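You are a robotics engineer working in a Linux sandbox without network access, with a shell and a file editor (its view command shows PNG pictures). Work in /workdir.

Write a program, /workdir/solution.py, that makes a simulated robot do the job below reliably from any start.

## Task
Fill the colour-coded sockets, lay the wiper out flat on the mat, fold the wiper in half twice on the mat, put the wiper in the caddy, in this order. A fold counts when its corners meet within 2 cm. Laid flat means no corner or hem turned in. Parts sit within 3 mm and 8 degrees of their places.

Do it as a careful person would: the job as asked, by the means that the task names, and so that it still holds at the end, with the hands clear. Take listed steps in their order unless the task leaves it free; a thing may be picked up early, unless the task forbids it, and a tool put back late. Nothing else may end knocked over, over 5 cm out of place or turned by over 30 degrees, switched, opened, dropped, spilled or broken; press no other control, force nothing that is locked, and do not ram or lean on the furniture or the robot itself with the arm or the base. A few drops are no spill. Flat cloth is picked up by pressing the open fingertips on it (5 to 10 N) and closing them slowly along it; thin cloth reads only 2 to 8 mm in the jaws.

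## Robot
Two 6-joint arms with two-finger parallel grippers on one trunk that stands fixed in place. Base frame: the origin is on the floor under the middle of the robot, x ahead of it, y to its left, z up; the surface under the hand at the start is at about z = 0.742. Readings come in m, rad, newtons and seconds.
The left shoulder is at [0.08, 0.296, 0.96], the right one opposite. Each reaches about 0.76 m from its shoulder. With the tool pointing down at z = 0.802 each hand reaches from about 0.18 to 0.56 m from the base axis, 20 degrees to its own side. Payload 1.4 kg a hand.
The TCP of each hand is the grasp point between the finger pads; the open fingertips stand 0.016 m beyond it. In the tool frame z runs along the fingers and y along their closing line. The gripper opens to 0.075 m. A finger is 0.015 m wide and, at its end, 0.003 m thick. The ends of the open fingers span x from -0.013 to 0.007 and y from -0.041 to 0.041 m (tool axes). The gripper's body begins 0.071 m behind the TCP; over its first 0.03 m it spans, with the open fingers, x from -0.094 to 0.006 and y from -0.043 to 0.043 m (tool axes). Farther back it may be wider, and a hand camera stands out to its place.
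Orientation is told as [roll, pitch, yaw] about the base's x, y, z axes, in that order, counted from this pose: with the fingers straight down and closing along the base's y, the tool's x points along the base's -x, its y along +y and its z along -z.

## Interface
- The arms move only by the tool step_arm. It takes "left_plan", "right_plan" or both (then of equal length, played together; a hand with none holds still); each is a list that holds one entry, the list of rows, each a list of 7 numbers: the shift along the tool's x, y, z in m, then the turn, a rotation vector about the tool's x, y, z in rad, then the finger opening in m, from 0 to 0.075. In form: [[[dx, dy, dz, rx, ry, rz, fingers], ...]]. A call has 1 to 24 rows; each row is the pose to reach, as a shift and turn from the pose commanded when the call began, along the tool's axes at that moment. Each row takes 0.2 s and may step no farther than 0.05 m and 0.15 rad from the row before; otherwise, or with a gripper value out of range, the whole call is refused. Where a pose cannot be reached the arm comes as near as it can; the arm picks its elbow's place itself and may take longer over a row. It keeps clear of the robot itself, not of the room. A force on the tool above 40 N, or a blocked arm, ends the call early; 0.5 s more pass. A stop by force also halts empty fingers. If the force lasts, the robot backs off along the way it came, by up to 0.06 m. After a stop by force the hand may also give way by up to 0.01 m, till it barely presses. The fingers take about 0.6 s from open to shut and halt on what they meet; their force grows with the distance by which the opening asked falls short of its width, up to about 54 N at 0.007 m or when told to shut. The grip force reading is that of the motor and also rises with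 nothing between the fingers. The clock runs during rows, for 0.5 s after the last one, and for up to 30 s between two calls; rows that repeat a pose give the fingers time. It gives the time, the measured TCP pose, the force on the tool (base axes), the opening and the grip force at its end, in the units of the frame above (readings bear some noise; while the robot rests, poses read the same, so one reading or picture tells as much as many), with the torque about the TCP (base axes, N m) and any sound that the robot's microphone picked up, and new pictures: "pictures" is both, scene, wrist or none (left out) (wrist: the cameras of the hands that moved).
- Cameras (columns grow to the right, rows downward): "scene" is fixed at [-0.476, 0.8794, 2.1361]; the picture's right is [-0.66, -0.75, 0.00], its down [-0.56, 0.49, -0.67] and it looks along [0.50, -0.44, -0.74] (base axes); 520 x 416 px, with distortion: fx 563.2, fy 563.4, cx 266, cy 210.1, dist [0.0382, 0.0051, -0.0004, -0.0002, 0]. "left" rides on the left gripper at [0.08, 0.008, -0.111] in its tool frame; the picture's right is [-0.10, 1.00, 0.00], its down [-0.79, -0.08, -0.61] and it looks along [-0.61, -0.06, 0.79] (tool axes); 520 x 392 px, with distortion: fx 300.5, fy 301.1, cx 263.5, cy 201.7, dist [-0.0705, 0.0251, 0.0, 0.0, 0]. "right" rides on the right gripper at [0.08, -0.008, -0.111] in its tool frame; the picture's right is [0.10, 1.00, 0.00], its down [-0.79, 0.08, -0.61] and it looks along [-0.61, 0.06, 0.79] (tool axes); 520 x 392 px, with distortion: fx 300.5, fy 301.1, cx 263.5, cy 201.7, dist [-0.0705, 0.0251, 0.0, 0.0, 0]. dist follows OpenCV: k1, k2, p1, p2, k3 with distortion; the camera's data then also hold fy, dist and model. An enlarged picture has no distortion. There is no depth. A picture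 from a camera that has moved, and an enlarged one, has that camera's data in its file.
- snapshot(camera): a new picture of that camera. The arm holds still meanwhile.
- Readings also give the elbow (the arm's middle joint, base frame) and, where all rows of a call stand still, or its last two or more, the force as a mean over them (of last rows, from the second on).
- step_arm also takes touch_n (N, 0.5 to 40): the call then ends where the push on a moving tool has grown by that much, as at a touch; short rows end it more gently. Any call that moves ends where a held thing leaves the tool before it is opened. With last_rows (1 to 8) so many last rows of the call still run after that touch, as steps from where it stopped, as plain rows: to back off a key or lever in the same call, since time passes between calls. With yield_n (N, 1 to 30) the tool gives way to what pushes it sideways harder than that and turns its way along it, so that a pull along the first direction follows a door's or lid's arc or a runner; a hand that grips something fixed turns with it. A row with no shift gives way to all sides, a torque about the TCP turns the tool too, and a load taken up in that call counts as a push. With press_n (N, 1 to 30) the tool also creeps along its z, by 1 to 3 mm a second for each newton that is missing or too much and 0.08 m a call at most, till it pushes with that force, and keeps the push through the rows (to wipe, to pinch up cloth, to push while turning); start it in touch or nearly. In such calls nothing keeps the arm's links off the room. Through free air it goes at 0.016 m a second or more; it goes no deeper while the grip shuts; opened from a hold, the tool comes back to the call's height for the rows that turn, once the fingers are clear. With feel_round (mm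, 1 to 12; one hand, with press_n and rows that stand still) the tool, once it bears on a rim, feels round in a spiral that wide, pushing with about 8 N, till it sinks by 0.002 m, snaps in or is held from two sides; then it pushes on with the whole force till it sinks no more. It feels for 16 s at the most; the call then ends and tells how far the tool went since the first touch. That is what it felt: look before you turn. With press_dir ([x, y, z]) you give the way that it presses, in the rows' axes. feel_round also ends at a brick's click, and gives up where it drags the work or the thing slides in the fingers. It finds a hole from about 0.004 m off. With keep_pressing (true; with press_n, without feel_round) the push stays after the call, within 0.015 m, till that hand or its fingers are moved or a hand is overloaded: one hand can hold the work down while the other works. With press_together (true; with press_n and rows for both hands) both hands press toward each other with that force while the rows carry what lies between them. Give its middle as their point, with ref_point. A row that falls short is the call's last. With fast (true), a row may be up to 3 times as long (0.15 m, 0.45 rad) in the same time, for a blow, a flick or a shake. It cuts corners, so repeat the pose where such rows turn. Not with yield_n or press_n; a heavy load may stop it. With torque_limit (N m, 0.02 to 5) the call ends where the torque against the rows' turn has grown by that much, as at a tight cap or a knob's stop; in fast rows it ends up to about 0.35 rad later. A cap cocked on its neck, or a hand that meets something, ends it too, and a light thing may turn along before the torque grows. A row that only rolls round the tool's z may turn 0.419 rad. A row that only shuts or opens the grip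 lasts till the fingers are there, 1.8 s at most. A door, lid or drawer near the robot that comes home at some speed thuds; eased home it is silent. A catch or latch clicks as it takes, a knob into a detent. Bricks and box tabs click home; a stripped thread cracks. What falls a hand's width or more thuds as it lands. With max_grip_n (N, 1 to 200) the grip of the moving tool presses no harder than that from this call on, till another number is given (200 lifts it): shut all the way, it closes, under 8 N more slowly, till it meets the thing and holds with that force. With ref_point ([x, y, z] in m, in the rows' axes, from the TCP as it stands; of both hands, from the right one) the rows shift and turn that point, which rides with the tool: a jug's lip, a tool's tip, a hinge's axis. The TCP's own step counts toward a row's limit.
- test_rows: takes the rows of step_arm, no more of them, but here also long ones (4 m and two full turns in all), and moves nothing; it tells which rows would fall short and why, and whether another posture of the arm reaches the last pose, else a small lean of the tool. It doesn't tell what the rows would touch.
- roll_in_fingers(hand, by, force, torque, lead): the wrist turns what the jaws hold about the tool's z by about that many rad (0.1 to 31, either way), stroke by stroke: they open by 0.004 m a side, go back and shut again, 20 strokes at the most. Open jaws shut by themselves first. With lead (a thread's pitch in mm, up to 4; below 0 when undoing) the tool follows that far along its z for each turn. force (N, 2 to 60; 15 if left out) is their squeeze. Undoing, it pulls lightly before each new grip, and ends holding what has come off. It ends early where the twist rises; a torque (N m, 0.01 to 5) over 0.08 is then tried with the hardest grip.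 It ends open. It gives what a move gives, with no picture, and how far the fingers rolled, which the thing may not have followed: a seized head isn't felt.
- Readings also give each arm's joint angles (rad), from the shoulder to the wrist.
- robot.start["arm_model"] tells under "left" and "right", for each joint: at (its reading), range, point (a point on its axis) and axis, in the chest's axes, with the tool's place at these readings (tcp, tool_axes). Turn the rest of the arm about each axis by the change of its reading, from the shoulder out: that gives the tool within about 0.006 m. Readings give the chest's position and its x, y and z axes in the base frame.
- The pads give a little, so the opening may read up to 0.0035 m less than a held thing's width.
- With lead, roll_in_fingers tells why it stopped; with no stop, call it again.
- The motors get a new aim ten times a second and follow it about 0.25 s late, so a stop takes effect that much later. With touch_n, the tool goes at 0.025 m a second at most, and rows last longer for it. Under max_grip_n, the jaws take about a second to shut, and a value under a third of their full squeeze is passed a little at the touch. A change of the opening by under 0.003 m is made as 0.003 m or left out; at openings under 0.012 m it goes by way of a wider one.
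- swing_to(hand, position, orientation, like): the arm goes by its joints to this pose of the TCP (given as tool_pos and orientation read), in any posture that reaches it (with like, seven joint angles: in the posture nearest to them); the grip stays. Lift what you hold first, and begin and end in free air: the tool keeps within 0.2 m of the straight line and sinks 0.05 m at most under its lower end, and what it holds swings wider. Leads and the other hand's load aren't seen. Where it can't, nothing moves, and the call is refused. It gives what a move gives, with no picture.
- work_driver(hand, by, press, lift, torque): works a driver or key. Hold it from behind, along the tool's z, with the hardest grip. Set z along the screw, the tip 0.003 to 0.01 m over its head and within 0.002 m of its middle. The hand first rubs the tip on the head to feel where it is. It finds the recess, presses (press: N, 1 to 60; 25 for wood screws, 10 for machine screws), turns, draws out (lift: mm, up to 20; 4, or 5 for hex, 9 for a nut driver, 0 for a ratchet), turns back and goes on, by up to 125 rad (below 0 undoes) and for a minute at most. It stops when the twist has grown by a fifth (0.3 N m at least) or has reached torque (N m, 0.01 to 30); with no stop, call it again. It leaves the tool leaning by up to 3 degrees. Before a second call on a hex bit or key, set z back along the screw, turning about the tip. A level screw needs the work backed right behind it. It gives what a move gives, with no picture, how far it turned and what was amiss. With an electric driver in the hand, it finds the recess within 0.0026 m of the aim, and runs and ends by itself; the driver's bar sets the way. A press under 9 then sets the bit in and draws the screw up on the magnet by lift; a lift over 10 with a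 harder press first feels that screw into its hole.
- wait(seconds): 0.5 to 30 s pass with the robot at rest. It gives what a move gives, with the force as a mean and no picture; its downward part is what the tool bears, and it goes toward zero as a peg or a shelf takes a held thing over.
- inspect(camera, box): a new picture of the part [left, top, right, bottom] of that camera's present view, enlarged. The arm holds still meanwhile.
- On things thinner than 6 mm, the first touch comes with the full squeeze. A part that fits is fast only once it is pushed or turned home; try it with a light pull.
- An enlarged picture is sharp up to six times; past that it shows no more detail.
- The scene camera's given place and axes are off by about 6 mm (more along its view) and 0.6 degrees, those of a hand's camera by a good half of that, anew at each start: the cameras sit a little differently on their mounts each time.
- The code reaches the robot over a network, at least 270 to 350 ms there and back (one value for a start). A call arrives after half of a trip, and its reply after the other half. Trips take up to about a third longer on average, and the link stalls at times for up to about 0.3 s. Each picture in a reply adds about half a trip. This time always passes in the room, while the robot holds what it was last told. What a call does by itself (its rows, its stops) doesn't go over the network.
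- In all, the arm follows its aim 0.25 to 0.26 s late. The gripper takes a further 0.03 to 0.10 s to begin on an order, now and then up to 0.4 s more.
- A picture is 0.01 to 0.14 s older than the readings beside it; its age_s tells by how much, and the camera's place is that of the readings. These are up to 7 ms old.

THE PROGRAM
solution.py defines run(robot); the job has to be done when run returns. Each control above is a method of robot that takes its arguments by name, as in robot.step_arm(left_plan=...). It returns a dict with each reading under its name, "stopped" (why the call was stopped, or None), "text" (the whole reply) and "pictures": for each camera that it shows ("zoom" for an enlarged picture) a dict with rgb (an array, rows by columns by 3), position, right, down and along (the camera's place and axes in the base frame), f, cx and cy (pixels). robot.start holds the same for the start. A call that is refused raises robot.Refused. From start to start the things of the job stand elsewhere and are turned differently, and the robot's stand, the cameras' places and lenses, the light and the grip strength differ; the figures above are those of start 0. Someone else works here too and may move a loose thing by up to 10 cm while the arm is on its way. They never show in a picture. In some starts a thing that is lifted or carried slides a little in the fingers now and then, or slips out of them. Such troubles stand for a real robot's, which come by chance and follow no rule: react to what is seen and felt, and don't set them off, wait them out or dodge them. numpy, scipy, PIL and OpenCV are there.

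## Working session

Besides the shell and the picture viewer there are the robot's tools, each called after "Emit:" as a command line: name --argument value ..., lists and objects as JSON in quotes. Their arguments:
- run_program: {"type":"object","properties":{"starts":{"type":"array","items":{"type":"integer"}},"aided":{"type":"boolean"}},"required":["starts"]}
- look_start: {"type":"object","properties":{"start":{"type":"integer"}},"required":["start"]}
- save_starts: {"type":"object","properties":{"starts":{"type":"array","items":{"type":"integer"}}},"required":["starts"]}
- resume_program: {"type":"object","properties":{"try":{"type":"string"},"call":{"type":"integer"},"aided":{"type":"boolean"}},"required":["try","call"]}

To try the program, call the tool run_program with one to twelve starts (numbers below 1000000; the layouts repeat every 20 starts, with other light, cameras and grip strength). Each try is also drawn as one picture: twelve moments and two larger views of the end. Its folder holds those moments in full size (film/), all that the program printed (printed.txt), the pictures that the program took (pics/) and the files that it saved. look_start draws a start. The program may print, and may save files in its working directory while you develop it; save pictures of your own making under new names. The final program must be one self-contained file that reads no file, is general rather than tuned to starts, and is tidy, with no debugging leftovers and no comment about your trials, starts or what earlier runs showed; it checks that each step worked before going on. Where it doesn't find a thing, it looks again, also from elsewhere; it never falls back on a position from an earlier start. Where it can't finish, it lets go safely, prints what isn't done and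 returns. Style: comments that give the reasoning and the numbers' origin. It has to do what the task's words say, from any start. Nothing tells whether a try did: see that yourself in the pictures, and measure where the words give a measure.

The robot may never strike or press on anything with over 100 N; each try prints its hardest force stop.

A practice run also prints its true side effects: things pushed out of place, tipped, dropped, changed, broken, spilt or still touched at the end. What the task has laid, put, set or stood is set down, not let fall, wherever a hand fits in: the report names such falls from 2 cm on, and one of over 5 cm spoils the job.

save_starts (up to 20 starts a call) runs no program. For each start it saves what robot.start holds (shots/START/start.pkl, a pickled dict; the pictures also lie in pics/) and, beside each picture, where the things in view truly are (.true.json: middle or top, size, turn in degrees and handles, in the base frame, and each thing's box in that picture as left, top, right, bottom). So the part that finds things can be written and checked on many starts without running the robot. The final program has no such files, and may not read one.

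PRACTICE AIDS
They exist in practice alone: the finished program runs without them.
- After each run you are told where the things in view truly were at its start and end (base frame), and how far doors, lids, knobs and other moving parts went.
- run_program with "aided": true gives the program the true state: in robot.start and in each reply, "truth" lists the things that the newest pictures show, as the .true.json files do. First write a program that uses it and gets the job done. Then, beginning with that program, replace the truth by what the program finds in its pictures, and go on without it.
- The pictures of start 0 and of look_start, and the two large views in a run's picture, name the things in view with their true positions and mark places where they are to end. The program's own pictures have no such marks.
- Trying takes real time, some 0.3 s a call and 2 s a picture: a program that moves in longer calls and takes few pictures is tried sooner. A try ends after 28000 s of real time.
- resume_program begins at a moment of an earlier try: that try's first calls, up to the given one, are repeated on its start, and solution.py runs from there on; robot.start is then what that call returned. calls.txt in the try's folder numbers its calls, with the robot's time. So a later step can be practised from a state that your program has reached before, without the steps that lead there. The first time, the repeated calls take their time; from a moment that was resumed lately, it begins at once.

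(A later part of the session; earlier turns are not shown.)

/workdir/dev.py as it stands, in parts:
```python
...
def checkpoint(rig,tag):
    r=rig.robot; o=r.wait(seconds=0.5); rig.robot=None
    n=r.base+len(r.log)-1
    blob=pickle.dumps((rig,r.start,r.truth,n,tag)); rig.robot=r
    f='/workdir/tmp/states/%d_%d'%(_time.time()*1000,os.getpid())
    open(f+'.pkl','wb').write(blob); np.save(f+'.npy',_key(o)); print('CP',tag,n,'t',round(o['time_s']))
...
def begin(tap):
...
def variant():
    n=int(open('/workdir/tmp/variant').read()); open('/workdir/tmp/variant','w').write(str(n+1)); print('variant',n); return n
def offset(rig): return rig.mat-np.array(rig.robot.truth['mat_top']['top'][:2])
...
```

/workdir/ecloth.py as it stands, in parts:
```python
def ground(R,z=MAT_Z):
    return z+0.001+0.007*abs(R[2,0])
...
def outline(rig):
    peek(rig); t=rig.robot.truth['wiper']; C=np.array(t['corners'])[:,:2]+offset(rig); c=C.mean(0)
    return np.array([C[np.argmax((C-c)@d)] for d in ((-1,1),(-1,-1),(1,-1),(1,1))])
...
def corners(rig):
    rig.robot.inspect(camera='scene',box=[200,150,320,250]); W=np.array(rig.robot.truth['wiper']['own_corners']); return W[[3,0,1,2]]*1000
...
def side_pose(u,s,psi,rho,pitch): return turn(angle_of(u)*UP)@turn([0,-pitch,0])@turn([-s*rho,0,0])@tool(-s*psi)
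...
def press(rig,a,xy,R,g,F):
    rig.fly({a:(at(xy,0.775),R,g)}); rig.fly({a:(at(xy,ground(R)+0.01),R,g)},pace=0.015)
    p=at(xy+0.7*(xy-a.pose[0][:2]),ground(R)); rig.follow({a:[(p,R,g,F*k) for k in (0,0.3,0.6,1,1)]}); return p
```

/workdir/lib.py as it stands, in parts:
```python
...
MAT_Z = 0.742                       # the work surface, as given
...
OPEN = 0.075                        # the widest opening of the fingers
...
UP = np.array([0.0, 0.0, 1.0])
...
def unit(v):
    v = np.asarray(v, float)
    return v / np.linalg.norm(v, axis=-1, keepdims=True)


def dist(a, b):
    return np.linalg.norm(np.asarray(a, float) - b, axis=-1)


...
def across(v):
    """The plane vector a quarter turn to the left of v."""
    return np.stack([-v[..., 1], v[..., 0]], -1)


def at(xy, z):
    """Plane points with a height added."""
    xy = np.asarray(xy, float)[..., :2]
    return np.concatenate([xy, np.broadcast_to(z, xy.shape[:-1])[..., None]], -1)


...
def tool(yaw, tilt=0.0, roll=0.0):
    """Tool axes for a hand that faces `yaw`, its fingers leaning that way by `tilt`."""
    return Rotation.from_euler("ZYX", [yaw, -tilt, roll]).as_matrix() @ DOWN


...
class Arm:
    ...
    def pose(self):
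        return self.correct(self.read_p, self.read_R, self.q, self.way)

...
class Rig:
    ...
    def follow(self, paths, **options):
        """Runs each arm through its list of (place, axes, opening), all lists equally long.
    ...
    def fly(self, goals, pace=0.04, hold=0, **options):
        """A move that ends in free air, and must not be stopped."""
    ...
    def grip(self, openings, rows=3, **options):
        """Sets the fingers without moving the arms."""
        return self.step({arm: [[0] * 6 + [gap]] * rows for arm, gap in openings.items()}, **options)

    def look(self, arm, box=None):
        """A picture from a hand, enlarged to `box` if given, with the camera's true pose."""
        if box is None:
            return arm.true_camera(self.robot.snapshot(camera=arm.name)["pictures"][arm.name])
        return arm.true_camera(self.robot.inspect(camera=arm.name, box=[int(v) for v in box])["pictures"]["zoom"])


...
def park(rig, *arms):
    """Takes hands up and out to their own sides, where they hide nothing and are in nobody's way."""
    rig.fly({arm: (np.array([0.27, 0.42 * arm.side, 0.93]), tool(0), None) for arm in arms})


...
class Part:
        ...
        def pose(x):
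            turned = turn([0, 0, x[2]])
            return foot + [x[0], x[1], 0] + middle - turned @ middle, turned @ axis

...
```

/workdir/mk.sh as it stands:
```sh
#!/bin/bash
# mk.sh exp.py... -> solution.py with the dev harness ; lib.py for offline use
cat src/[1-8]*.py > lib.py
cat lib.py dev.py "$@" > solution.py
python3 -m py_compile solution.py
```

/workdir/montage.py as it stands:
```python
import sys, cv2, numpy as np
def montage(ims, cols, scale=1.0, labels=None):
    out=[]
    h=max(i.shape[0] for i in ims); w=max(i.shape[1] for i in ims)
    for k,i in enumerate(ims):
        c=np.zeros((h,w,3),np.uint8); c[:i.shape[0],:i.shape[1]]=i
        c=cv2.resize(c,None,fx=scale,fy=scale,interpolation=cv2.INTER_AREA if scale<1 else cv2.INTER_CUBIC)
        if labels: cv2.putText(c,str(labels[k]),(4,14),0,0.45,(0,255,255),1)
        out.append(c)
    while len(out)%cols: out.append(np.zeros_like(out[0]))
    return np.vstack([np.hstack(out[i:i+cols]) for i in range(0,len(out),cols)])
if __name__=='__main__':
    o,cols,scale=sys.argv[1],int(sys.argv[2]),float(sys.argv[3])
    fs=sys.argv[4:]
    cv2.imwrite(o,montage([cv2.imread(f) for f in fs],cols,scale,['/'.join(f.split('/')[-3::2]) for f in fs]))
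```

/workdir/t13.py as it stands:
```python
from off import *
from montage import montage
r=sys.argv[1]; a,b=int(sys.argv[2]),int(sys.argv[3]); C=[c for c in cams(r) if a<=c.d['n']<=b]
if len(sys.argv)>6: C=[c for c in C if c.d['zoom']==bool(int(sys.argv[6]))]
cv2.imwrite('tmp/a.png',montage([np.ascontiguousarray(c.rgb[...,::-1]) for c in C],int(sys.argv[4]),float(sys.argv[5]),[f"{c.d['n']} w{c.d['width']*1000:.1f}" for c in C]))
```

View /workdir/tmp/a.png

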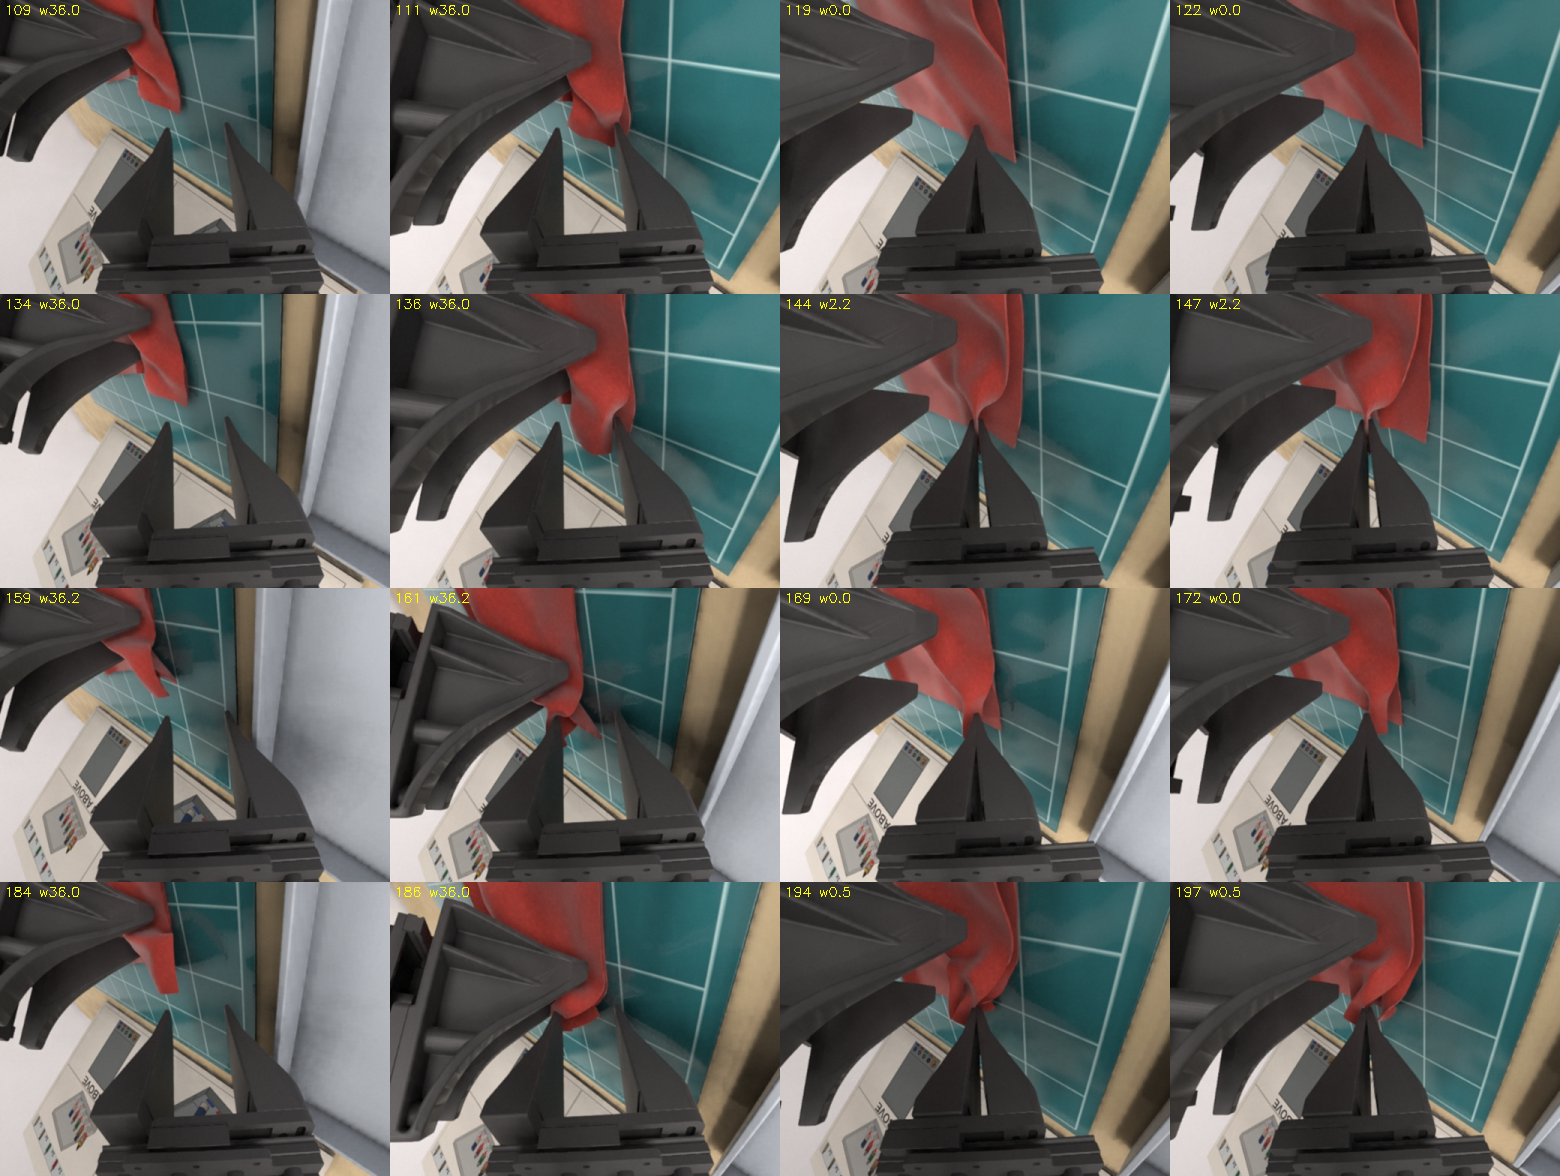

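```bash
cd /workdir && for r in runs/02[0-9]_* runs/03[0-2]_* runs/039* runs/04[0-6]_*; do echo "== $r"; head -c 700 $r/printed.txt; done; cat e13.py
```

```text
== runs/020_start0
variant 1
slide None [-0. -6.  3.] [ 0.4 -1.   4.6]
turned [[258, 58, 1], [534, 41, 1], [535, 44, 3], [257, 64, 1]] top 8 0.52 sides [  6 277   3 279] gaps [39.8, 74.9]
pinch None [([1.0, -0.0, 7.0], 0.0029), ([-0.0, 1.0, 6.0], 0.0029)]
pinched [[272, 49, 1], [519, 42, 1], [520, 45, 3], [272, 51, 2]] top 20 0.44 sides [  2 247   3 248] gaps [2.9, 2.9]
up [[428, 25, 1], [434, 50, 1], [470, 49, 1], [427, 28, 2]] top 139 0.08 sides [ 3 26 36 48] gaps [2.9, 2.9]
None
down [[415, 30, 2], [438, 53, 1], [439, 56, 2], [412, 35, 1]] top 27 0.27 sides [ 6 33  3 34] gaps [2.9, 2.9]
folded [[427, 22, 2], [455, 42, 1], [457, 43, 2], [424, 27, 1]] top 26 0.29 sides [ 6 34  2 37] gaps [50.4, 50.4]
CP fold2== runs/021_start0
variant 0
slide None [ 0. -6.  3.] [ 0.  -0.6  4.5]
turned [[258, 58, 1], [534, 42, 1], [535, 45, 3], [257, 64, 1]] top 9 0.52 sides [  6 276   3 279] gaps [39.8, 74.9]
CP turned 93 t 153
pinch None [([1.0, -1.0, 7.0], 0.0026), ([-0.0, 0.0, 7.0], 0.0029)]
pinched [[272, 49, 1], [519, 43, 1], [520, 46, 3], [271, 50, 2]] top 19 0.44 sides [  1 247   3 249] gaps [2.6, 2.9]
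up0 [[390, 25, 23], [402, 49, 21], [407, 55, 27], [379, 28, 27]] top 163 0.08 sides [11 27  8 39] gaps [2.6, 2.9]
up [[458, 23, 26], [471, 46, 26], [476, 52, 32], [445, 28, 30]] top 167 0.08 sides [14 26  8 39] gaps [2.6, 2.9]
None
down [[410, 21, 1], [419, 51, 1], [420, 54, 3], [397, 29, 1]] top 29 0.27 sides [15 31  3 34] g== runs/022_start0
variant 0
(0.05, 7, 0.55, 10) pinch None [([1.0, -0.0, 7.0], 0.0022), ([-0.0, 1.0, 7.0], 0.0029)]
   in NL NR FR FL [ 3. 29. 17.  3.] side [-21.  -9.  -1. -12.]
(0.05, 11, 0.55, 10) pinch None [([1.0, -2.0, 7.0], 0.0043), ([1.0, 1.0, 7.0], 0.0043)]
   in NL NR FR FL [23. 22. 21. 15.] side [ 3. -1. -1. -5.]
(0.04, 11, 0.55, 10) pinch None [([2.0, -1.0, 7.0], 0.0043), ([-1.0, -0.0, 7.0], 0.0029)]
   in NL NR FR FL [17. 18. 11. 14.] side [-1. -2.  4.  3.]
(0.03, 11, 0.55, 10) pinch None [([0.0, -2.0, 6.0], 0.0019), ([-0.0, 1.0, 6.0], 0.0019)]
   in NL NR FR FL [ 5.  8. 14.  4.] side [-1.  7.  7. -3.]
(0.04, 7, 0.55, 10) pinch None [([5.0, -1.0, 7.0], 0.0022), ([-0.0, 1.0, 7.0], 0.0043)]
   in N== runs/023_start0
variant 0
press [([0.0, 3.0, 4.0], [0.3, -0.2, 9.2]), ([-1.0, -3.0, 4.0], [-1.2, -1.4, 14.6])]
pinch None [([-1.0, -1.0, 6.0], 0.005), ([1.0, 1.0, 6.0], 0.0043)]
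   in NL NR FR FL [29. 28. 28. 31.] side [3. 2. 1. 1.]
up [[450, 48, 17], [459, 40, 18], [472, 44, 19], [434, 53, 23]] top 155 0.07 sides [17 12 14 39] gaps [5.0, 4.3]
None
folded [[415, 60, 2], [427, 52, 1], [433, 53, 1], [399, 67, 2]] top 34 0.25 sides [17 14  6 37] gaps [74.9, 74.9]
CP fold2 115 t 198
== runs/024_start0
variant 1
press [([-0.0, 3.0, 4.0], [0.5, -0.5, 11.3]), ([-1.0, -3.0, 4.0], [0.0, -0.9, 15.4])]
pinch None [([1.0, -1.0, 6.0], 0.0038), ([1.0, 3.0, 6.0], 0.0034)]
   in NL NR FR FL [20. 28. 29. 27.] side [-6.  2. -1. -2.]
up [[458, 38, 11], [463, 41, 20], [470, 47, 23], [452, 45, 23]] top 158 0.08 sides [ 9  6  9 18] gaps [3.8, 2.9]
None
folded [[415, 47, 1], [423, 52, 1], [425, 56, 2], [397, 57, 2]] top 41 0.24 sides [21  9  4 28] gaps [74.9, 74.6]
CP fold2 115 t 194
== runs/025_start0
variant 0
press [([-0.0, 4.0, 4.0], [0.7, -0.3, 9.9]), ([-1.0, -3.0, 4.0], [0.4, -0.8, 14.4])]
pinch None [([-1.0, -2.0, 6.0], 0.007), ([1.0, 1.0, 6.0], 0.0043)]
   in NL NR FR FL [29. 27. 29. 31.] side [2. 1. 2. 3.]
up [[489, 41, 13], [492, 44, 13], [495, 50, 19], [482, 46, 15]] top 146 0.07 sides [ 9  4  7 14] gaps [7.0, 4.3]
None
down [[429, 48, 2], [431, 50, 3], [429, 56, 5], [418, 53, 1]] top 32 0.22 sides [12  3  6 11] gaps [7.0, 4.3]
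folded [[425, 49, 3], [420, 51, 4], [418, 55, 5], [415, 54, 1]] top 27 0.25 sides [11  5  4  3] gaps [50.2, 50.2]
CP fold2 116 t 200
== runs/026_start0
variant 1
press [([0.0, 3.0, 4.0], [1.3, 0.3, 13.6]), ([-1.0, -3.0, 4.0], [0.8, -1.2, 14.4])]
pinch None [([-0.0, -2.0, 7.0], 0.0067), ([0.0, 1.0, 6.0], 0.0041)]
   in NL NR FR FL [29. 27. 30. 29.] side [ 2.  1. -1. -0.]
up [[478, 46, 16], [490, 42, 13], [494, 48, 18], [472, 50, 20]] top 144 0.07 sides [ 7 13  7 22] gaps [6.7, 4.1]
None
down [[424, 54, 2], [435, 49, 1], [432, 54, 3], [409, 60, 2]] top 31 0.23 sides [16 12  6 24] gaps [6.5, 4.1]
folded [[422, 56, 2], [434, 51, 1], [432, 54, 3], [407, 61, 2]] top 30 0.25 sides [16 13  4 26] gaps [50.2, 49.7]
CP fold2 116 t 200
== runs/027_start0
variant 0
press [([-1.0, 4.0, 4.0], [0.5, -0.4, 10.0]), ([-1.0, -3.0, 4.0], [0.7, -1.0, 14.8])]
pinch None [([-1.0, -1.0, 6.0], 0.0053), ([0.0, 1.0, 6.0], 0.0046)]
(0, 0.01, 0.05) hang len [-2.  2.  1.  0.] splay [-33. -17. -12.   0.] down x [-23. -11.  -6.   0.] y [ 6.  0. -4.  0.] 
(0, 0.025, 0.05) hang len [-1.  2.  1.  0.] splay [-33. -13. -12.   0.] down x [-19.  -7.  -5.   0.] y [ 9.  3. -1.  0.] 
(0, 0.004, 0.05) hang len [-1.  2. -1.  0.] splay [-34.  -1.  -4.   0.] down x [-18.  -4.  -4.   0.] y [ 8.  3. -2.  0.] 
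(0.6, 0.01, 0.05) hang len [-1.  2. -1.  0.] splay [-18.   0.  -3.   0.] down x [-10.  -1.  -1.   0.] y [ 6.  4. -2.  0.] 
(0.6, 0.025, 0.05) hang len [-1.  2.  0.  0.] sp== runs/028_start0
variant 0
press [([0.0, 4.0, 4.0], [0.5, -0.2, 11.5]), ([-1.0, -3.0, 4.0], [0.5, -0.8, 15.0])]
pinch None [([0.0, 0.0, 7.0], 0.005), ([-0.0, 1.0, 6.0], 0.006)]
(0, 0) hang len [-1. 17.  1.  0.] splay [-19. -12. -13.   0.] y [55. 43. 39. 51.] sep 123 0.5 0.6
(0.005, 0) hang len [-1. 16.  1.  0.] splay [-19. -19. -19.   0.] y [56. 44. 39. 52.] sep 126 -1.5 0.6
(0.01, 0) hang len [-1. 15.  1.  0.] splay [-23. -19. -20.   0.] y [55. 42. 38. 51.] sep 128 -2.1 1.7
   down x [-35. -11. -18.   0.] y [ 5. -4.  0.  0.] 
(0.005, -0.08) hang len [ 0. 13. -2.  0.] splay [-23. -14. -13.   0.] y [55. 47. 52. 57.] sep 130 -2.4 2.1
   down x [-17.   6.  -4.   0.] y [ -3. -14.  -5.   0.] 
(0.005, 0.08) hang l== runs/029_start0
variant 0
press [([0.0, 4.0, 4.0], [0.3, -0.2, 10.3]), ([-2.0, -2.0, 4.0], [0.6, -0.6, 13.1])]
pinch None [([-1.0, -0.0, 6.0], 0.0082), ([0.0, 3.0, 6.0], 0.0036)]
pinched [[278, 55, 1], [515, 39, 1], [511, 47, 2], [277, 60, 3]] top 22 0.45 sides [  5 238   9 234] gaps [8.2, 3.6]
   in NL NR FR FL [20.  8. 21. 24.] side [-3. 13.  1.  0.]
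None
down [[434, 45, 6], [515, 40, 1], [510, 47, 2], [430, 47, 7]] top 30 0.26 sides [ 4 81  9 80] gaps [8.2, 3.6]
open [[442, 45, 7], [517, 40, 1], [513, 48, 2], [436, 48, 9]] top 20 0.27 sides [ 7 75  9 77] gaps [60.0, 59.5]
folded [[444, 47, 9], [519, 39, 1], [515, 47, 2], [466, 49, 22]] top 22 0.27 sides [22 75  9 49] gaps [60.0, 59.5]
CP fold2 117 t 196
== runs/030_start0
variant 1
press [([-1.0, 5.0, 4.0], [-1.0, 0.6, 11.4]), ([-1.0, -4.0, 3.0], [-1.4, -0.1, 11.6])]
pinch stopped in row 9 (left hand): the held thing left the tool; the commanded pose is now the measured one [([10.0, -2.0, 6.0], 0.0137), ([12.0, 1.0, 6.0], 0.0137)]
pinched [[285, 51, 3], [524, 41, 1], [523, 46, 2], [284, 57, 4]] top 27 0.46 sides [  6 239   5 239] gaps [13.7, 13.7]
   in NL NR FR FL [27. 35. 10. 12.] side [-5.  4. -1.  0.]
None
down [[462, 42, 7], [519, 40, 1], [518, 45, 2], [461, 43, 8]] top 30 0.27 sides [ 1 57  5 57] gaps [4.3, 5.5]
open [[475, 41, 19], [523, 41, 1], [522, 46, 2], [498, 45, 21]] top 21 0.28 sides [23 48  5 24] gaps [59.5, 60.5]
folded [[525, 37, 19], [569, == runs/031_start0
variant 0
press [([-1.0, 4.0, 4.0], [1.1, -0.4, 13.5]), ([-1.0, -3.0, 4.0], [0.2, -0.4, 14.7])]
pinch None [([-0.0, -0.0, 6.0], 0.0053), ([0.0, 1.0, 6.0], 0.0048)]
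base len [-10.   1.  -1.   0.] splay [-36. -24. -15.   0.] x [-51. -26. -23.   0.] y [12.  4.  0.  0.] 
preroll len [-9.  2. -1.  0.] splay [-37. -17. -12.   0.] x [-22.  -2.  -2.   0.] y [ 6.  3. -4.  0.] 
preroll steep len [-7.  1.  0.  0.] splay [-28. -15.  -4.   0.] x [-26. -13.  -7.   0.] y [ 5.  5. -2.  0.] 
sweep len [-6.  1.  1.  0.] splay [-26. -14.  -3.   0.] x [-25. -11.  -2.   0.] y [10.  7. -3.  0.] 
pump len [-5.  3.  2.  0.] splay [-20.  -9.  -3.   0.] x [-25.  -9.  -4.   0.] y [10.  6. -2.  0.] 
steep len [-6.  3. == runs/032_start0
0.14301893708623625
0.39150512819199035
0.030104261221391537
0.539973807456345
0.5965703938528994
== runs/039_start16
loose state cal
gre 0.7 1 1; tip 0.88 1 1; oil 0.63 1 1; CP parts 143 t 326
== runs/040_start0
press [([0.0, 4.0, 4.0], [0.6, 0.3, 15.0]), ([-1.0, -4.0, 4.0], [-0.5, -0.9, 14.9])]
pinch None [([-0.0, -0.0, 6.0], 0.0048), ([1.0, 1.0, 6.0], 0.0043)]
(0, (0, 0), 0) 123 len [-5.  4.  4.] splay [-27. -10.  -4.] x [-29.  -4.  -1.] y [ 3. -7. -6.]  4.8
(-0.012, (0, 0), 0) 110 len [-4.  4.  3.] splay [-14.  -1.  -2.] x [-25.  -3.  -1.] y [ 4. -1. -5.]  4.8
(0, (0.25, 0), 0) 123 len [-6.  8.  2.] splay [-14.  -3.  -4.] x [-26.  -3.  -1.] y [ 1. -6. -5.]  4.8
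(0, (0, 0.25), 0) 121 len [-1.  4.  3.] splay [-19.  -8.  -4.] x [-27.  -5.   0.] y [-1.  0. -3.]  4.8
(0, (-0.12, 0), 0) 120 len [4. 4. 5.] splay [-12.  -4.  -3.] x [-24.  -5.  -2.] y [-3. -2. -4.]  4.8
(0, (0, 0), 0.012) 124 len [-6.  4.== runs/041_start0
press [([-1.0, 4.0, 4.0], [0.2, 0.1, 15.0]), ([-1.0, -3.0, 4.0], [0.7, 0.2, 13.3])]
pinch None [([-0.0, -1.0, 6.0], 0.0043), ([0.0, 1.0, 6.0], 0.0043)]
0 0.13 x [-26. -42.  -6.] y [  1. -27.  -3.] z [21.  1. 17. 19.]
0 0.08 x [-33. -45.  -2.] y [  2. -26.  -3.] z [1. 1. 1. 2.]
0 0.05 x [-33. -44.  -2.] y [  1. -26.  -4.] z [2. 1. 1. 2.]
0 0.035 x [-22. -21.  -1.] y [  1. -28.  -4.] z [2. 1. 1. 2.]
0 0.025 x [-20.  -6.  -1.] y [  0. -27.  -3.] z [3. 1. 7. 9.]
0 0.015 x [-16.  13.  -1.] y [ -2. -31.  -3.] z [3. 1. 1. 2.]
0.75 0.13 x [-38. -31.  -6.] y [  0. -24.  -3.] z [13.  1. 11. 18.]
0.75 0.08 x [-59. -39. -22.] y [  7. -23.  -3.] z [2. 1. 1. 1.]
0.75 0.05 x [-55. -35. -18.] y [  5. -25.  == runs/042_start0
(22, 0.05, 0.5, 0.02, 10) Fz 21.9 z 2 w [3.8 5.8] in ob ib it ot [15. 14. 15. 16.] after [-2. -3.  4.  5.] 
(13, 0.05, 0.5, 0.02, 10) Fz 14.0 z 4 w [5.5 3.1] in ob ib it ot [13. 13. 15. 14.] after [-5. -3.  2.  2.] 
(22, 0.072, 0.5, 0.02, 14) Fz 2.5 z 6 w [62.4 61.7] in ob ib it ot [7. 6. 7. 7.] after [11. 10. -0. -0.] stopped in row 7 (left hand): the held thing left the tool; the commanded pose is now the measured one
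(6, 0.072, 0.5, 0.02, 14) Fz 7.0 z 5 w [6.  3.6] in ob ib it ot [36. 27. 23. 23.] after [ 5. -5. -5. -6.] 
(13, 0.072, 0.5, 0.02, 30) Fz 0.2 z 7 w [11.  11.5] in ob ib it ot [35. 33. 22. 20.] after [ 6.  5. -1. -3.] stopped in row 6 (left hand): the held thing left the tool; == runs/043_start0
variant 0
w 0.0067 0.005
up x [-22.  -8.  -4.] y [  5.  -8. -14.] z [38. 14. 21. 29.] max 31 top 158
down x [-19.  14.   9.] y [  3. -12. -15.] z [2. 1. 3. 2.] max 36 top 35
Traceback (most recent call last):
  File "solution.py", line 1450, in run
    try: experiment(tap)
         ~~~~~~~~~~^^^^^
  File "solution.py", line 1561, in experiment
    rig.fly({a:(P[a][-1][0]+at(d*0.055,0.045),P[a][-1][1],None) for a in G},pace=0.012)
    ~~~~~~~^^^^^^^^^^^^^^^^^^^^^^^^^^^^^^^^^^^^^^^^^^^^^^^^^^^^^^^^^^^^^^^^^^^^^^^^^^^^
  File "solution.py", line 546, in fly
    raise Unfinished(f"a move was cut short: {stopped}")
<run_path>.Unfinished: a move was cut short: a row fell short
== runs/044_start0
variant 1
stop stopped in row 15 (left hand): [np.float64(-0.5), np.float64(0.1)]
w 0.0043 0.0046
stop stopped in row 17 (left hand): [np.float64(0.3), np.float64(0.8)]
w 0.0053 0.0034
stop stopped in row 16 (right hand) [np.float64(-0.6), np.float64(0.4)]
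w 0.0048 0.0031
w 0.0074 0.0046
up x [-42. -15.   0.] y [33. 27. 26.] z [54. 19. 17. 19.] max 64 top 158
down x [-35.   3.   6.] y [48. 24. 24.] z [5. 1. 2. 5.] max 59 top 35
Traceback (most recent call last):
  File "solution.py", line 1450, in run
    try: experiment(tap)
         ~~~~~~~~~~^^^^^
  File "solution.py", line 1561, in experiment
    rig.fly({a:(P[a][-1][0]+at(d*0.055,0.045),P[a][-1][1],None) for a in G},pace=0.012)
variant 2
w 0.0086 0.0043
up x [-28.  -8.  -3.] y [ -3.  -7. -11.] z [28. 17. 18. 25.] max 28 top 147
down x [-9.  6.  9.] y [  0.  -9. -11.] z [2. 1. 2. 5.] max 21 top 33
Traceback (most recent call last):
  File "solution.py", line 1450, in run
    try: experiment(tap)
         ~~~~~~~~~~^^^^^
  File "solution.py", line 1561, in experiment
    rig.fly({a:(P[a][-1][0]+at(d*0.055,0.045),P[a][-1][1],None) for a in G},pace=0.012)
    ~~~~~~~^^^^^^^^^^^^^^^^^^^^^^^^^^^^^^^^^^^^^^^^^^^^^^^^^^^^^^^^^^^^^^^^^^^^^^^^^^^^
  File "solution.py", line 546, in fly
    raise Unfinished(f"a move was cut short: {stopped}")
<run_path>.Unfinished: a move was cut short: a row fell short
== runs/046_start0
closed 0.045  0.0444 in [7. 7. 7. 7.] y [-7. -7. -6. -6.] top 28
closed 0.02  0.0194 in [13. 13. 15. 15.] y [-15. -14. -11. -11.] top 31
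off  0.0701 in [ 7.  7. -5. -5.] y [-15. -14. -12. -12.] top 27
flat  0.0749 in [ 6.  5. -8. -7.] y [-4. -3.  0.  1.] top 15
closed 0.035  0.0336 in [2. 2. 2. 2.] y [-11. -11. -12. -13.] top 24
closed 0.0  0.0053 in [2. 2. 5. 5.] y [-25. -23. -23. -25.] top 28
lift 0.02  0.0036 in [0. 0. 7. 8.] y [-26. -24. -24. -26.] top 39
lift 0.04  0.0036 in [ 3.  4. 11. 12.] y [-35. -33. -25. -28.] top 61
def corners(rig):
    rig.robot.inspect(camera='scene',box=[200,150,320,250]); W=np.array(rig.robot.truth['wiper']['own_corners']); return W[[3,0,1,2]]*1000
def show(rig,tag):
    W=corners(rig); print(tag,'x',(W[:3,0]-W[3,0]).round(),'y',(W[:3,1]-W[3,1]).round(),'z',(W[:,2]-742).round(),'max',round(dist(W[:,None],W).max()),'top',round((rig.robot.truth['wiper']['top_z']-MAT_Z)*1e3))
def pinch5(rig,G,g0,F):
    rig.fly({a:(at(xy,0.775),R,g0) for a,(xy,R) in G.items()})
    rig.fly({a:(at(xy,ground(R)+0.01),R,g0) for a,(xy,R) in G.items()},pace=0.015)
    S={a:(at(xy+0.7*(xy-a.pose[0][:2]),ground(R)),R) for a,(xy,R) in G.items()}; g=g0
    for _ in range(5):
        s=rig.follow({a:[(*S[a],g,F*k) for k in (0,0.3,0.6,1,1)]+[(*S[a],w,F) for w in np.linspace(g,0,int(g/0.0052)+2)[1:]]+[(*S[a],0,F)]*3 for a in G})
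        if not s: break
        print('stop',s[:30],[a.force[2] for a in G]); g=min(a.width for a in G)
    return S
def unpinch(rig,S,g0,F):
    rig.follow({a:[(*S[a],w,F) for w in np.linspace(0,g0,11)[1:]]+[(*S[a],g0,F*k) for k in (1,0.5,0)]+[(at(S[a][0],0.775),S[a][1],g0)] for a in S})
def experiment(tap):
    rig=begin(tap); r,l=rig.right,rig.left
    v=variant(); roll,zend,early,travel=VAR[v]
    g0,F,tilt,i0,i1=0.072,13,0.5,0.015,0.025
    for k in range(4):
        C=outline(rig); a,b=(C[0]+C[3])/2,(C[1]+C[2])/2; n=unit(a-b); u=-across(n)
        G={l:(a-n*i0,tool(angle_of(-n),tilt)),r:(b+n*i1,tool(angle_of(n),tilt))}; d=-u; pre=-0.10*d
        S=pinch5(rig,G,g0,F); print('w',l.width,r.width); rig.look(l)
        if l.width>0.0062 or k==3: break
        unpinch(rig,S,g0,F)
    rig.follow({a:[(*S[a],0,F*k) for k in (0.5,0)] for a in S})
    H=0.13; ax=np.cross(UP,at(d,0))
    def poly(pts,step=0.012):
        pts=np.array(pts,float); rows=[]
        for a,b in zip(pts,pts[1:]):
            m=int(max(dist(a[:2],b[:2])/step,abs(a[2]-b[2])/0.1))+1; rows+=list(np.linspace(a,b,m+1)[1:])
        return {a:[(at(xy+pre+d*s,MAT_Z+h),turn(ax*ro)@R,0) for s,h,ro in rows] for a,(xy,R) in G.items()}
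    rig.fly({a:(at(xy,MAT_Z+H),R,0) for a,(xy,R) in G.items()},pace=0.012)
    rig.fly({a:(at(xy+pre,MAT_Z+H),R,0) for a,(xy,R) in G.items()},pace=0.02,hold=2); show(rig,'up'); rig.look(l)
    P=poly([(0,H,0),(0.08,0.05,roll*early),(0.125,0.025,roll),(0.15,zend,roll),(travel,zend,roll)])
    s=rig.follow(P); show(rig,'down'+(s or '')); rig.look(l)
    rig.grip({a:0.028 for a in G},rows=3); rig.look(l)
    rig.fly({a:(P[a][-1][0]+at(d*0.055,0.045),P[a][-1][1],None) for a in G},pace=0.012)
    rig.fly({a:(at(P[a][-1][0][:2]+d*0.03+n*a.side*0.03,0.85),G[a][1],None) for a in G}); show(rig,'end')
    park(rig,l); rig.fly({r:(at(C.mean(0)+[-0.06,0],0.88),tool(0.3),OPEN)}); rig.look(r); checkpoint(rig,'fold2')
VAR=[(0.75,0.015,0.3,0.18),(0.75,0.015,1,0.18),(0.75,0.02,0,0.18)]
```

```bash
cd /workdir && cat > e20.py <<'EOF'
def gather(rig,a,inner,out,R,g0,F):
    """inner finger stays at inner; the outer one starts g0 away along out"""
    xy=inner+out*g0/2
    p=press(rig,a,xy,R,g0,F); g=g0
    for _ in range(4):
        gs=np.linspace(g,0,int(g/0.005)+2)[1:]
        s=rig.follow({a:[(p-at(out,0)*(g0-w)/2,R,w,F) for w in [*gs,0,0,0]]})
        if not s: break
        print('stop',s[:40]); g=a.width; rig.follow({a:[(p-at(out,0)*(g0-g)/2,R,g,F*k) for k in (0.5,1,1)]})
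    rig.follow({a:[(at(inner,ground(R)),R,0,F*k) for k in (0.5,0)]})
def experiment(tap):
    rig=begin(tap); r,l=rig.right,rig.left
    v=variant(); gl,gr,F,q,peak=VAR[v]
    C=outline(rig); n=unit(C[0]+C[3]-C[1]-C[2]); u=-across(n); u3=at(u,0); n3=at(n,0); ro=0.8; pitch=0.1
    def rep(tag):
        W=corners(rig)/1000; W[:,:2]+=offset(rig); d=W-at(C[0],MAT_Z); print(tag,(d@np.c_[u3,n3,UP]*1000).round().astype(int).tolist(),'w',round(l.width*1000,1),round(r.width*1000,1),'max',round(dist(W[:,None],W).max()*1e3))
    rep('0')
    A={r:C[2]-u*q+n*(gr+0.007),l:C[3]-u*q-n*(gl+0.007)}; B={r:C[1]+u*q+n*(gr+0.007),l:C[0]+u*q-n*(gl+0.007)}
    for a,g in ((r,gr),(l,gl)):
        R=side_pose(u,a.side,0,0,0.2); rig.fly({a:(at(A[a]+a.side*n*g/2,0.8),R,g)})
        gather(rig,a,A[a],a.side*n,R,g,F); rep('pinch'); rig.look(a)
        rig.fly({a:(at(A[a],MAT_Z+0.012),side_pose(u,a.side,0,ro,pitch),0)},pace=0.01); rig.look(a)
    rep('rolled'); print('sep',dist(A[l],A[r]))
    rows=[]
    for t in np.linspace(0,1,31)[1:]:
        k=(1-np.cos(np.pi*t))/2; h=0.014+peak*np.sin(np.pi*t)*(1-0.3*(k-0.5))
        rows.append((k,h,np.interp(t,[0,0.1,0.42,0.8,1],[0,0.15,1.57,2.4,2.55]),np.interp(t,[0,1],[pitch,0.15])))
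    P={a:[(at(A[a]+k*(B[a]-A[a]),MAT_Z+h),side_pose(u,a.side,psi,ro,pi),0) for k,h,psi,pi in rows] for a in A}
    for i,j in ((0,10),(10,20),(20,30)):
        s=rig.follow({a:p[i:j] for a,p in P.items()}); rep(f'arc{j}'+(s or '')); rig.look(l)
    rig.look(r); rig.grip({l:0.02,r:0.02},rows=3); rig.look(l); rep('open')
    rig.fly({a:(P[a][-1][0]+at(n*a.side*0.06,0.012),side_pose(u,a.side,2.2,ro,0.15),None) for a in A},pace=0.008); rep('end'); rig.look(l); rig.look(r)
    rig.fly({a:(a.pose[0]+[0.03,0,0.08],side_pose(u,a.side,1.2,0.5,0),None) for a in A})
    park(rig,l); rig.fly({r:(at(C.mean(0)+[-0.12,0],0.88),tool(0.3),OPEN)}); rig.look(r); rep('last'); checkpoint(rig,'fold2')
VAR=[(0.05,0.04,8,0.014,0.08)]*2
EOF
echo 0 > tmp/variant; ./mk.sh ecloth.py e20.py
```

```text
(no output)
```

Emit:
resume_program --try "051_start0" --call 100 --aided true

```text
start 0: the program ran to its end; ended at 185 s after 12 calls; force stops 0; side effects: shift cloth is still touched; picture: runs/055_start0/film.png
truly, at the start (base frame, m): oil dropper middle [0.234, 0.334, 0.782], turned 131.0 degrees; tip brush middle [0.233, 0.413, 0.776], turned 118.0 degrees; green gauge middle [0.215, 0.179, 0.773], turned -56.0 degrees; red gauge middle [0.249, 0.243, 0.773], turned -59.0 degrees; wax stick middle [0.323, 0.478, 0.771], turned -139.0 degrees; wiper middle [0.451, -0.362, 0.742], its own corners [[0.273, -0.248, 0.744], [0.298, -0.513, 0.742], [0.635, -0.481, 0.741], [0.603, -0.205, 0.743]], 99% lying open; mat top [0.42, -0.07, 0.742], turned -90.0 degrees; caddy top [0.488, 0.275, 0.744], turned -90.0 degrees; caddy middle [0.46, 0.275, 0.752], turned -90.0 degrees
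truly, at the end (base frame, m): oil dropper middle [0.234, 0.334, 0.782], turned 131.0 degrees; tip brush middle [0.233, 0.413, 0.776], turned 118.0 degrees; green gauge middle [0.215, 0.179, 0.773], turned -56.0 degrees; red gauge middle [0.249, 0.243, 0.773], turned -59.0 degrees; wax stick middle [0.323, 0.478, 0.771], turned -139.0 degrees; wiper middle [0.412, -0.007, 0.745], its own corners [[0.274, 0.067, 0.743], [0.55, 0.07, 0.743], [0.552, 0.072, 0.745], [0.273, 0.073, 0.743]], 48% lying open; caddy top [0.488, 0.275, 0.744], turned -90.0 degrees; leaflet middle [0.769, 0.01, 0.873], turned -90.0 degrees; caddy middle [0.46, 0.275, 0.752], turned -90.0 degrees
variant 0
0 [[0, 0, 1], [0, -7, 1], [277, -4, 1], [278, 0, 3]] w 39.8 74.9 max 278
pinch [[3, 0, 2], [3, -7, 1], [281, -8, 1], [282, -5, 3]] w 39.8 4.1 max 279
Traceback (most recent call last):
  File "solution.py", line 545, in fly
    stopped = self.move(goals, pace, hold, **options)
  File "solution.py", line 541, in move
    return self.follow(self.line(goals, pace, hold), **options)
           ~~~~~~~~~~~^^^^^^^^^^^^^^^^^^^^^^^^^^^^^^^^^^^^^^^^^
  File "solution.py", line 499, in follow
    raise Unfinished(f"the {arm.name} hand can't reach {np.round(p, 3)}")
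<run_path>.Unfinished: the left hand can't reach [0.543 0.03  0.8  ]
```

```bash
cd /workdir && python3 t13.py last 0 400 4 0.75
```

```text
(no output)
```

View /workdir/tmp/a.png

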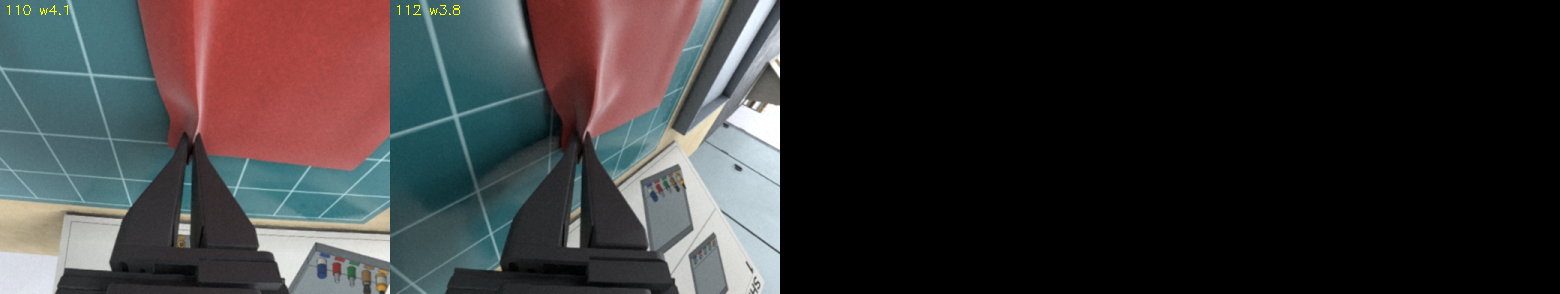

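```bash
cd /workdir && sed -i 's/R=side_pose(u,a.side,0,0,0.2)/R=side_pose(u,a.side,0,0,0.35)/; s/ro=0.8; pitch=0.1/ro=0.8; pitch=0.2/' e20.py && echo 0 > tmp/variant; ./mk.sh ecloth.py e20.py
```

```text
(no output)
```

Emit:
resume_program --try "051_start0" --call 100 --aided true

```text
start 0: the program ran to its end; ended at 238 s after 46 calls; force stops 0; side effects: none; picture: runs/056_start0/film.png
truly, at the start (base frame, m): oil dropper middle [0.234, 0.334, 0.782], turned 131.0 degrees; tip brush middle [0.233, 0.413, 0.776], turned 118.0 degrees; green gauge middle [0.215, 0.179, 0.773], turned -56.0 degrees; red gauge middle [0.249, 0.243, 0.773], turned -59.0 degrees; wax stick middle [0.323, 0.478, 0.771], turned -139.0 degrees; wiper middle [0.451, -0.362, 0.742], its own corners [[0.273, -0.248, 0.744], [0.298, -0.513, 0.742], [0.635, -0.481, 0.741], [0.603, -0.205, 0.743]], 99% lying open; mat top [0.42, -0.07, 0.742], turned -90.0 degrees; caddy top [0.488, 0.275, 0.744], turned -90.0 degrees; caddy middle [0.46, 0.275, 0.752], turned -90.0 degrees
truly, at the end (base frame, m): oil dropper middle [0.234, 0.334, 0.782], turned 131.0 degrees; tip brush middle [0.233, 0.413, 0.776], turned 118.0 degrees; green gauge middle [0.215, 0.179, 0.773], turned -56.0 degrees; red gauge middle [0.249, 0.243, 0.773], turned -59.0 degrees; wax stick middle [0.323, 0.478, 0.771], turned -139.0 degrees; wiper middle [0.33, -0.008, 0.747], its own corners [[0.285, 0.072, 0.743], [0.256, 0.066, 0.75], [0.251, 0.071, 0.749], [0.286, 0.078, 0.744]], 28% lying open; mat top [0.42, -0.07, 0.742], turned -90.0 degrees; caddy middle [0.46, 0.275, 0.752], turned -90.0 degrees
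variant 0
0 [[0, 0, 1], [0, -7, 1], [277, -4, 1], [278, 0, 3]] w 39.8 74.9 max 278
pinch [[3, 0, 2], [3, -6, 1], [281, -10, 1], [282, -7, 3]] w 39.8 3.8 max 279
pinch [[8, 1, 1], [6, -5, 1], [279, -36, 1], [280, -35, 2]] w 6.2 3.6 max 275
rolled [[14, 3, 1], [12, -3, 1], [277, -54, 1], [278, -52, 1]] w 3.8 3.6 max 271
sep 0.06511690567592364
arc10 [[13, 3, 1], [12, -3, 1], [214, -73, 77], [215, -73, 79]] w 3.6 3.6 max 230
arc20 [[13, 3, 1], [12, -3, 1], [83, -81, 77], [83, -81, 79]] w 3.6 3.6 max 135
arc30 [[12, 2, 1], [11, -3, 1], [17, -82, 17], [16, -82, 19]] w 3.4 3.6 max 86
open [[12, 2, 1], [11, -3, 1], [23, -83, 21], [19, -80, 22]] w 20.4 19.7 max 89
end [[12, 3, 2], [11, -3, 1], [-18, -9, 8], [-23, -5, 7]] w 20.4 19.7 max 36
last [[12, 3, 2], [11, -3, 1], [-18, -9, 8], [-23, -5, 7]] w 20.4 74.9 max 36
CP fold2 146 t 238
```

```bash
cd /workdir && python3 t13.py last 0 400 4 0.75
```

```text
(no output)
```

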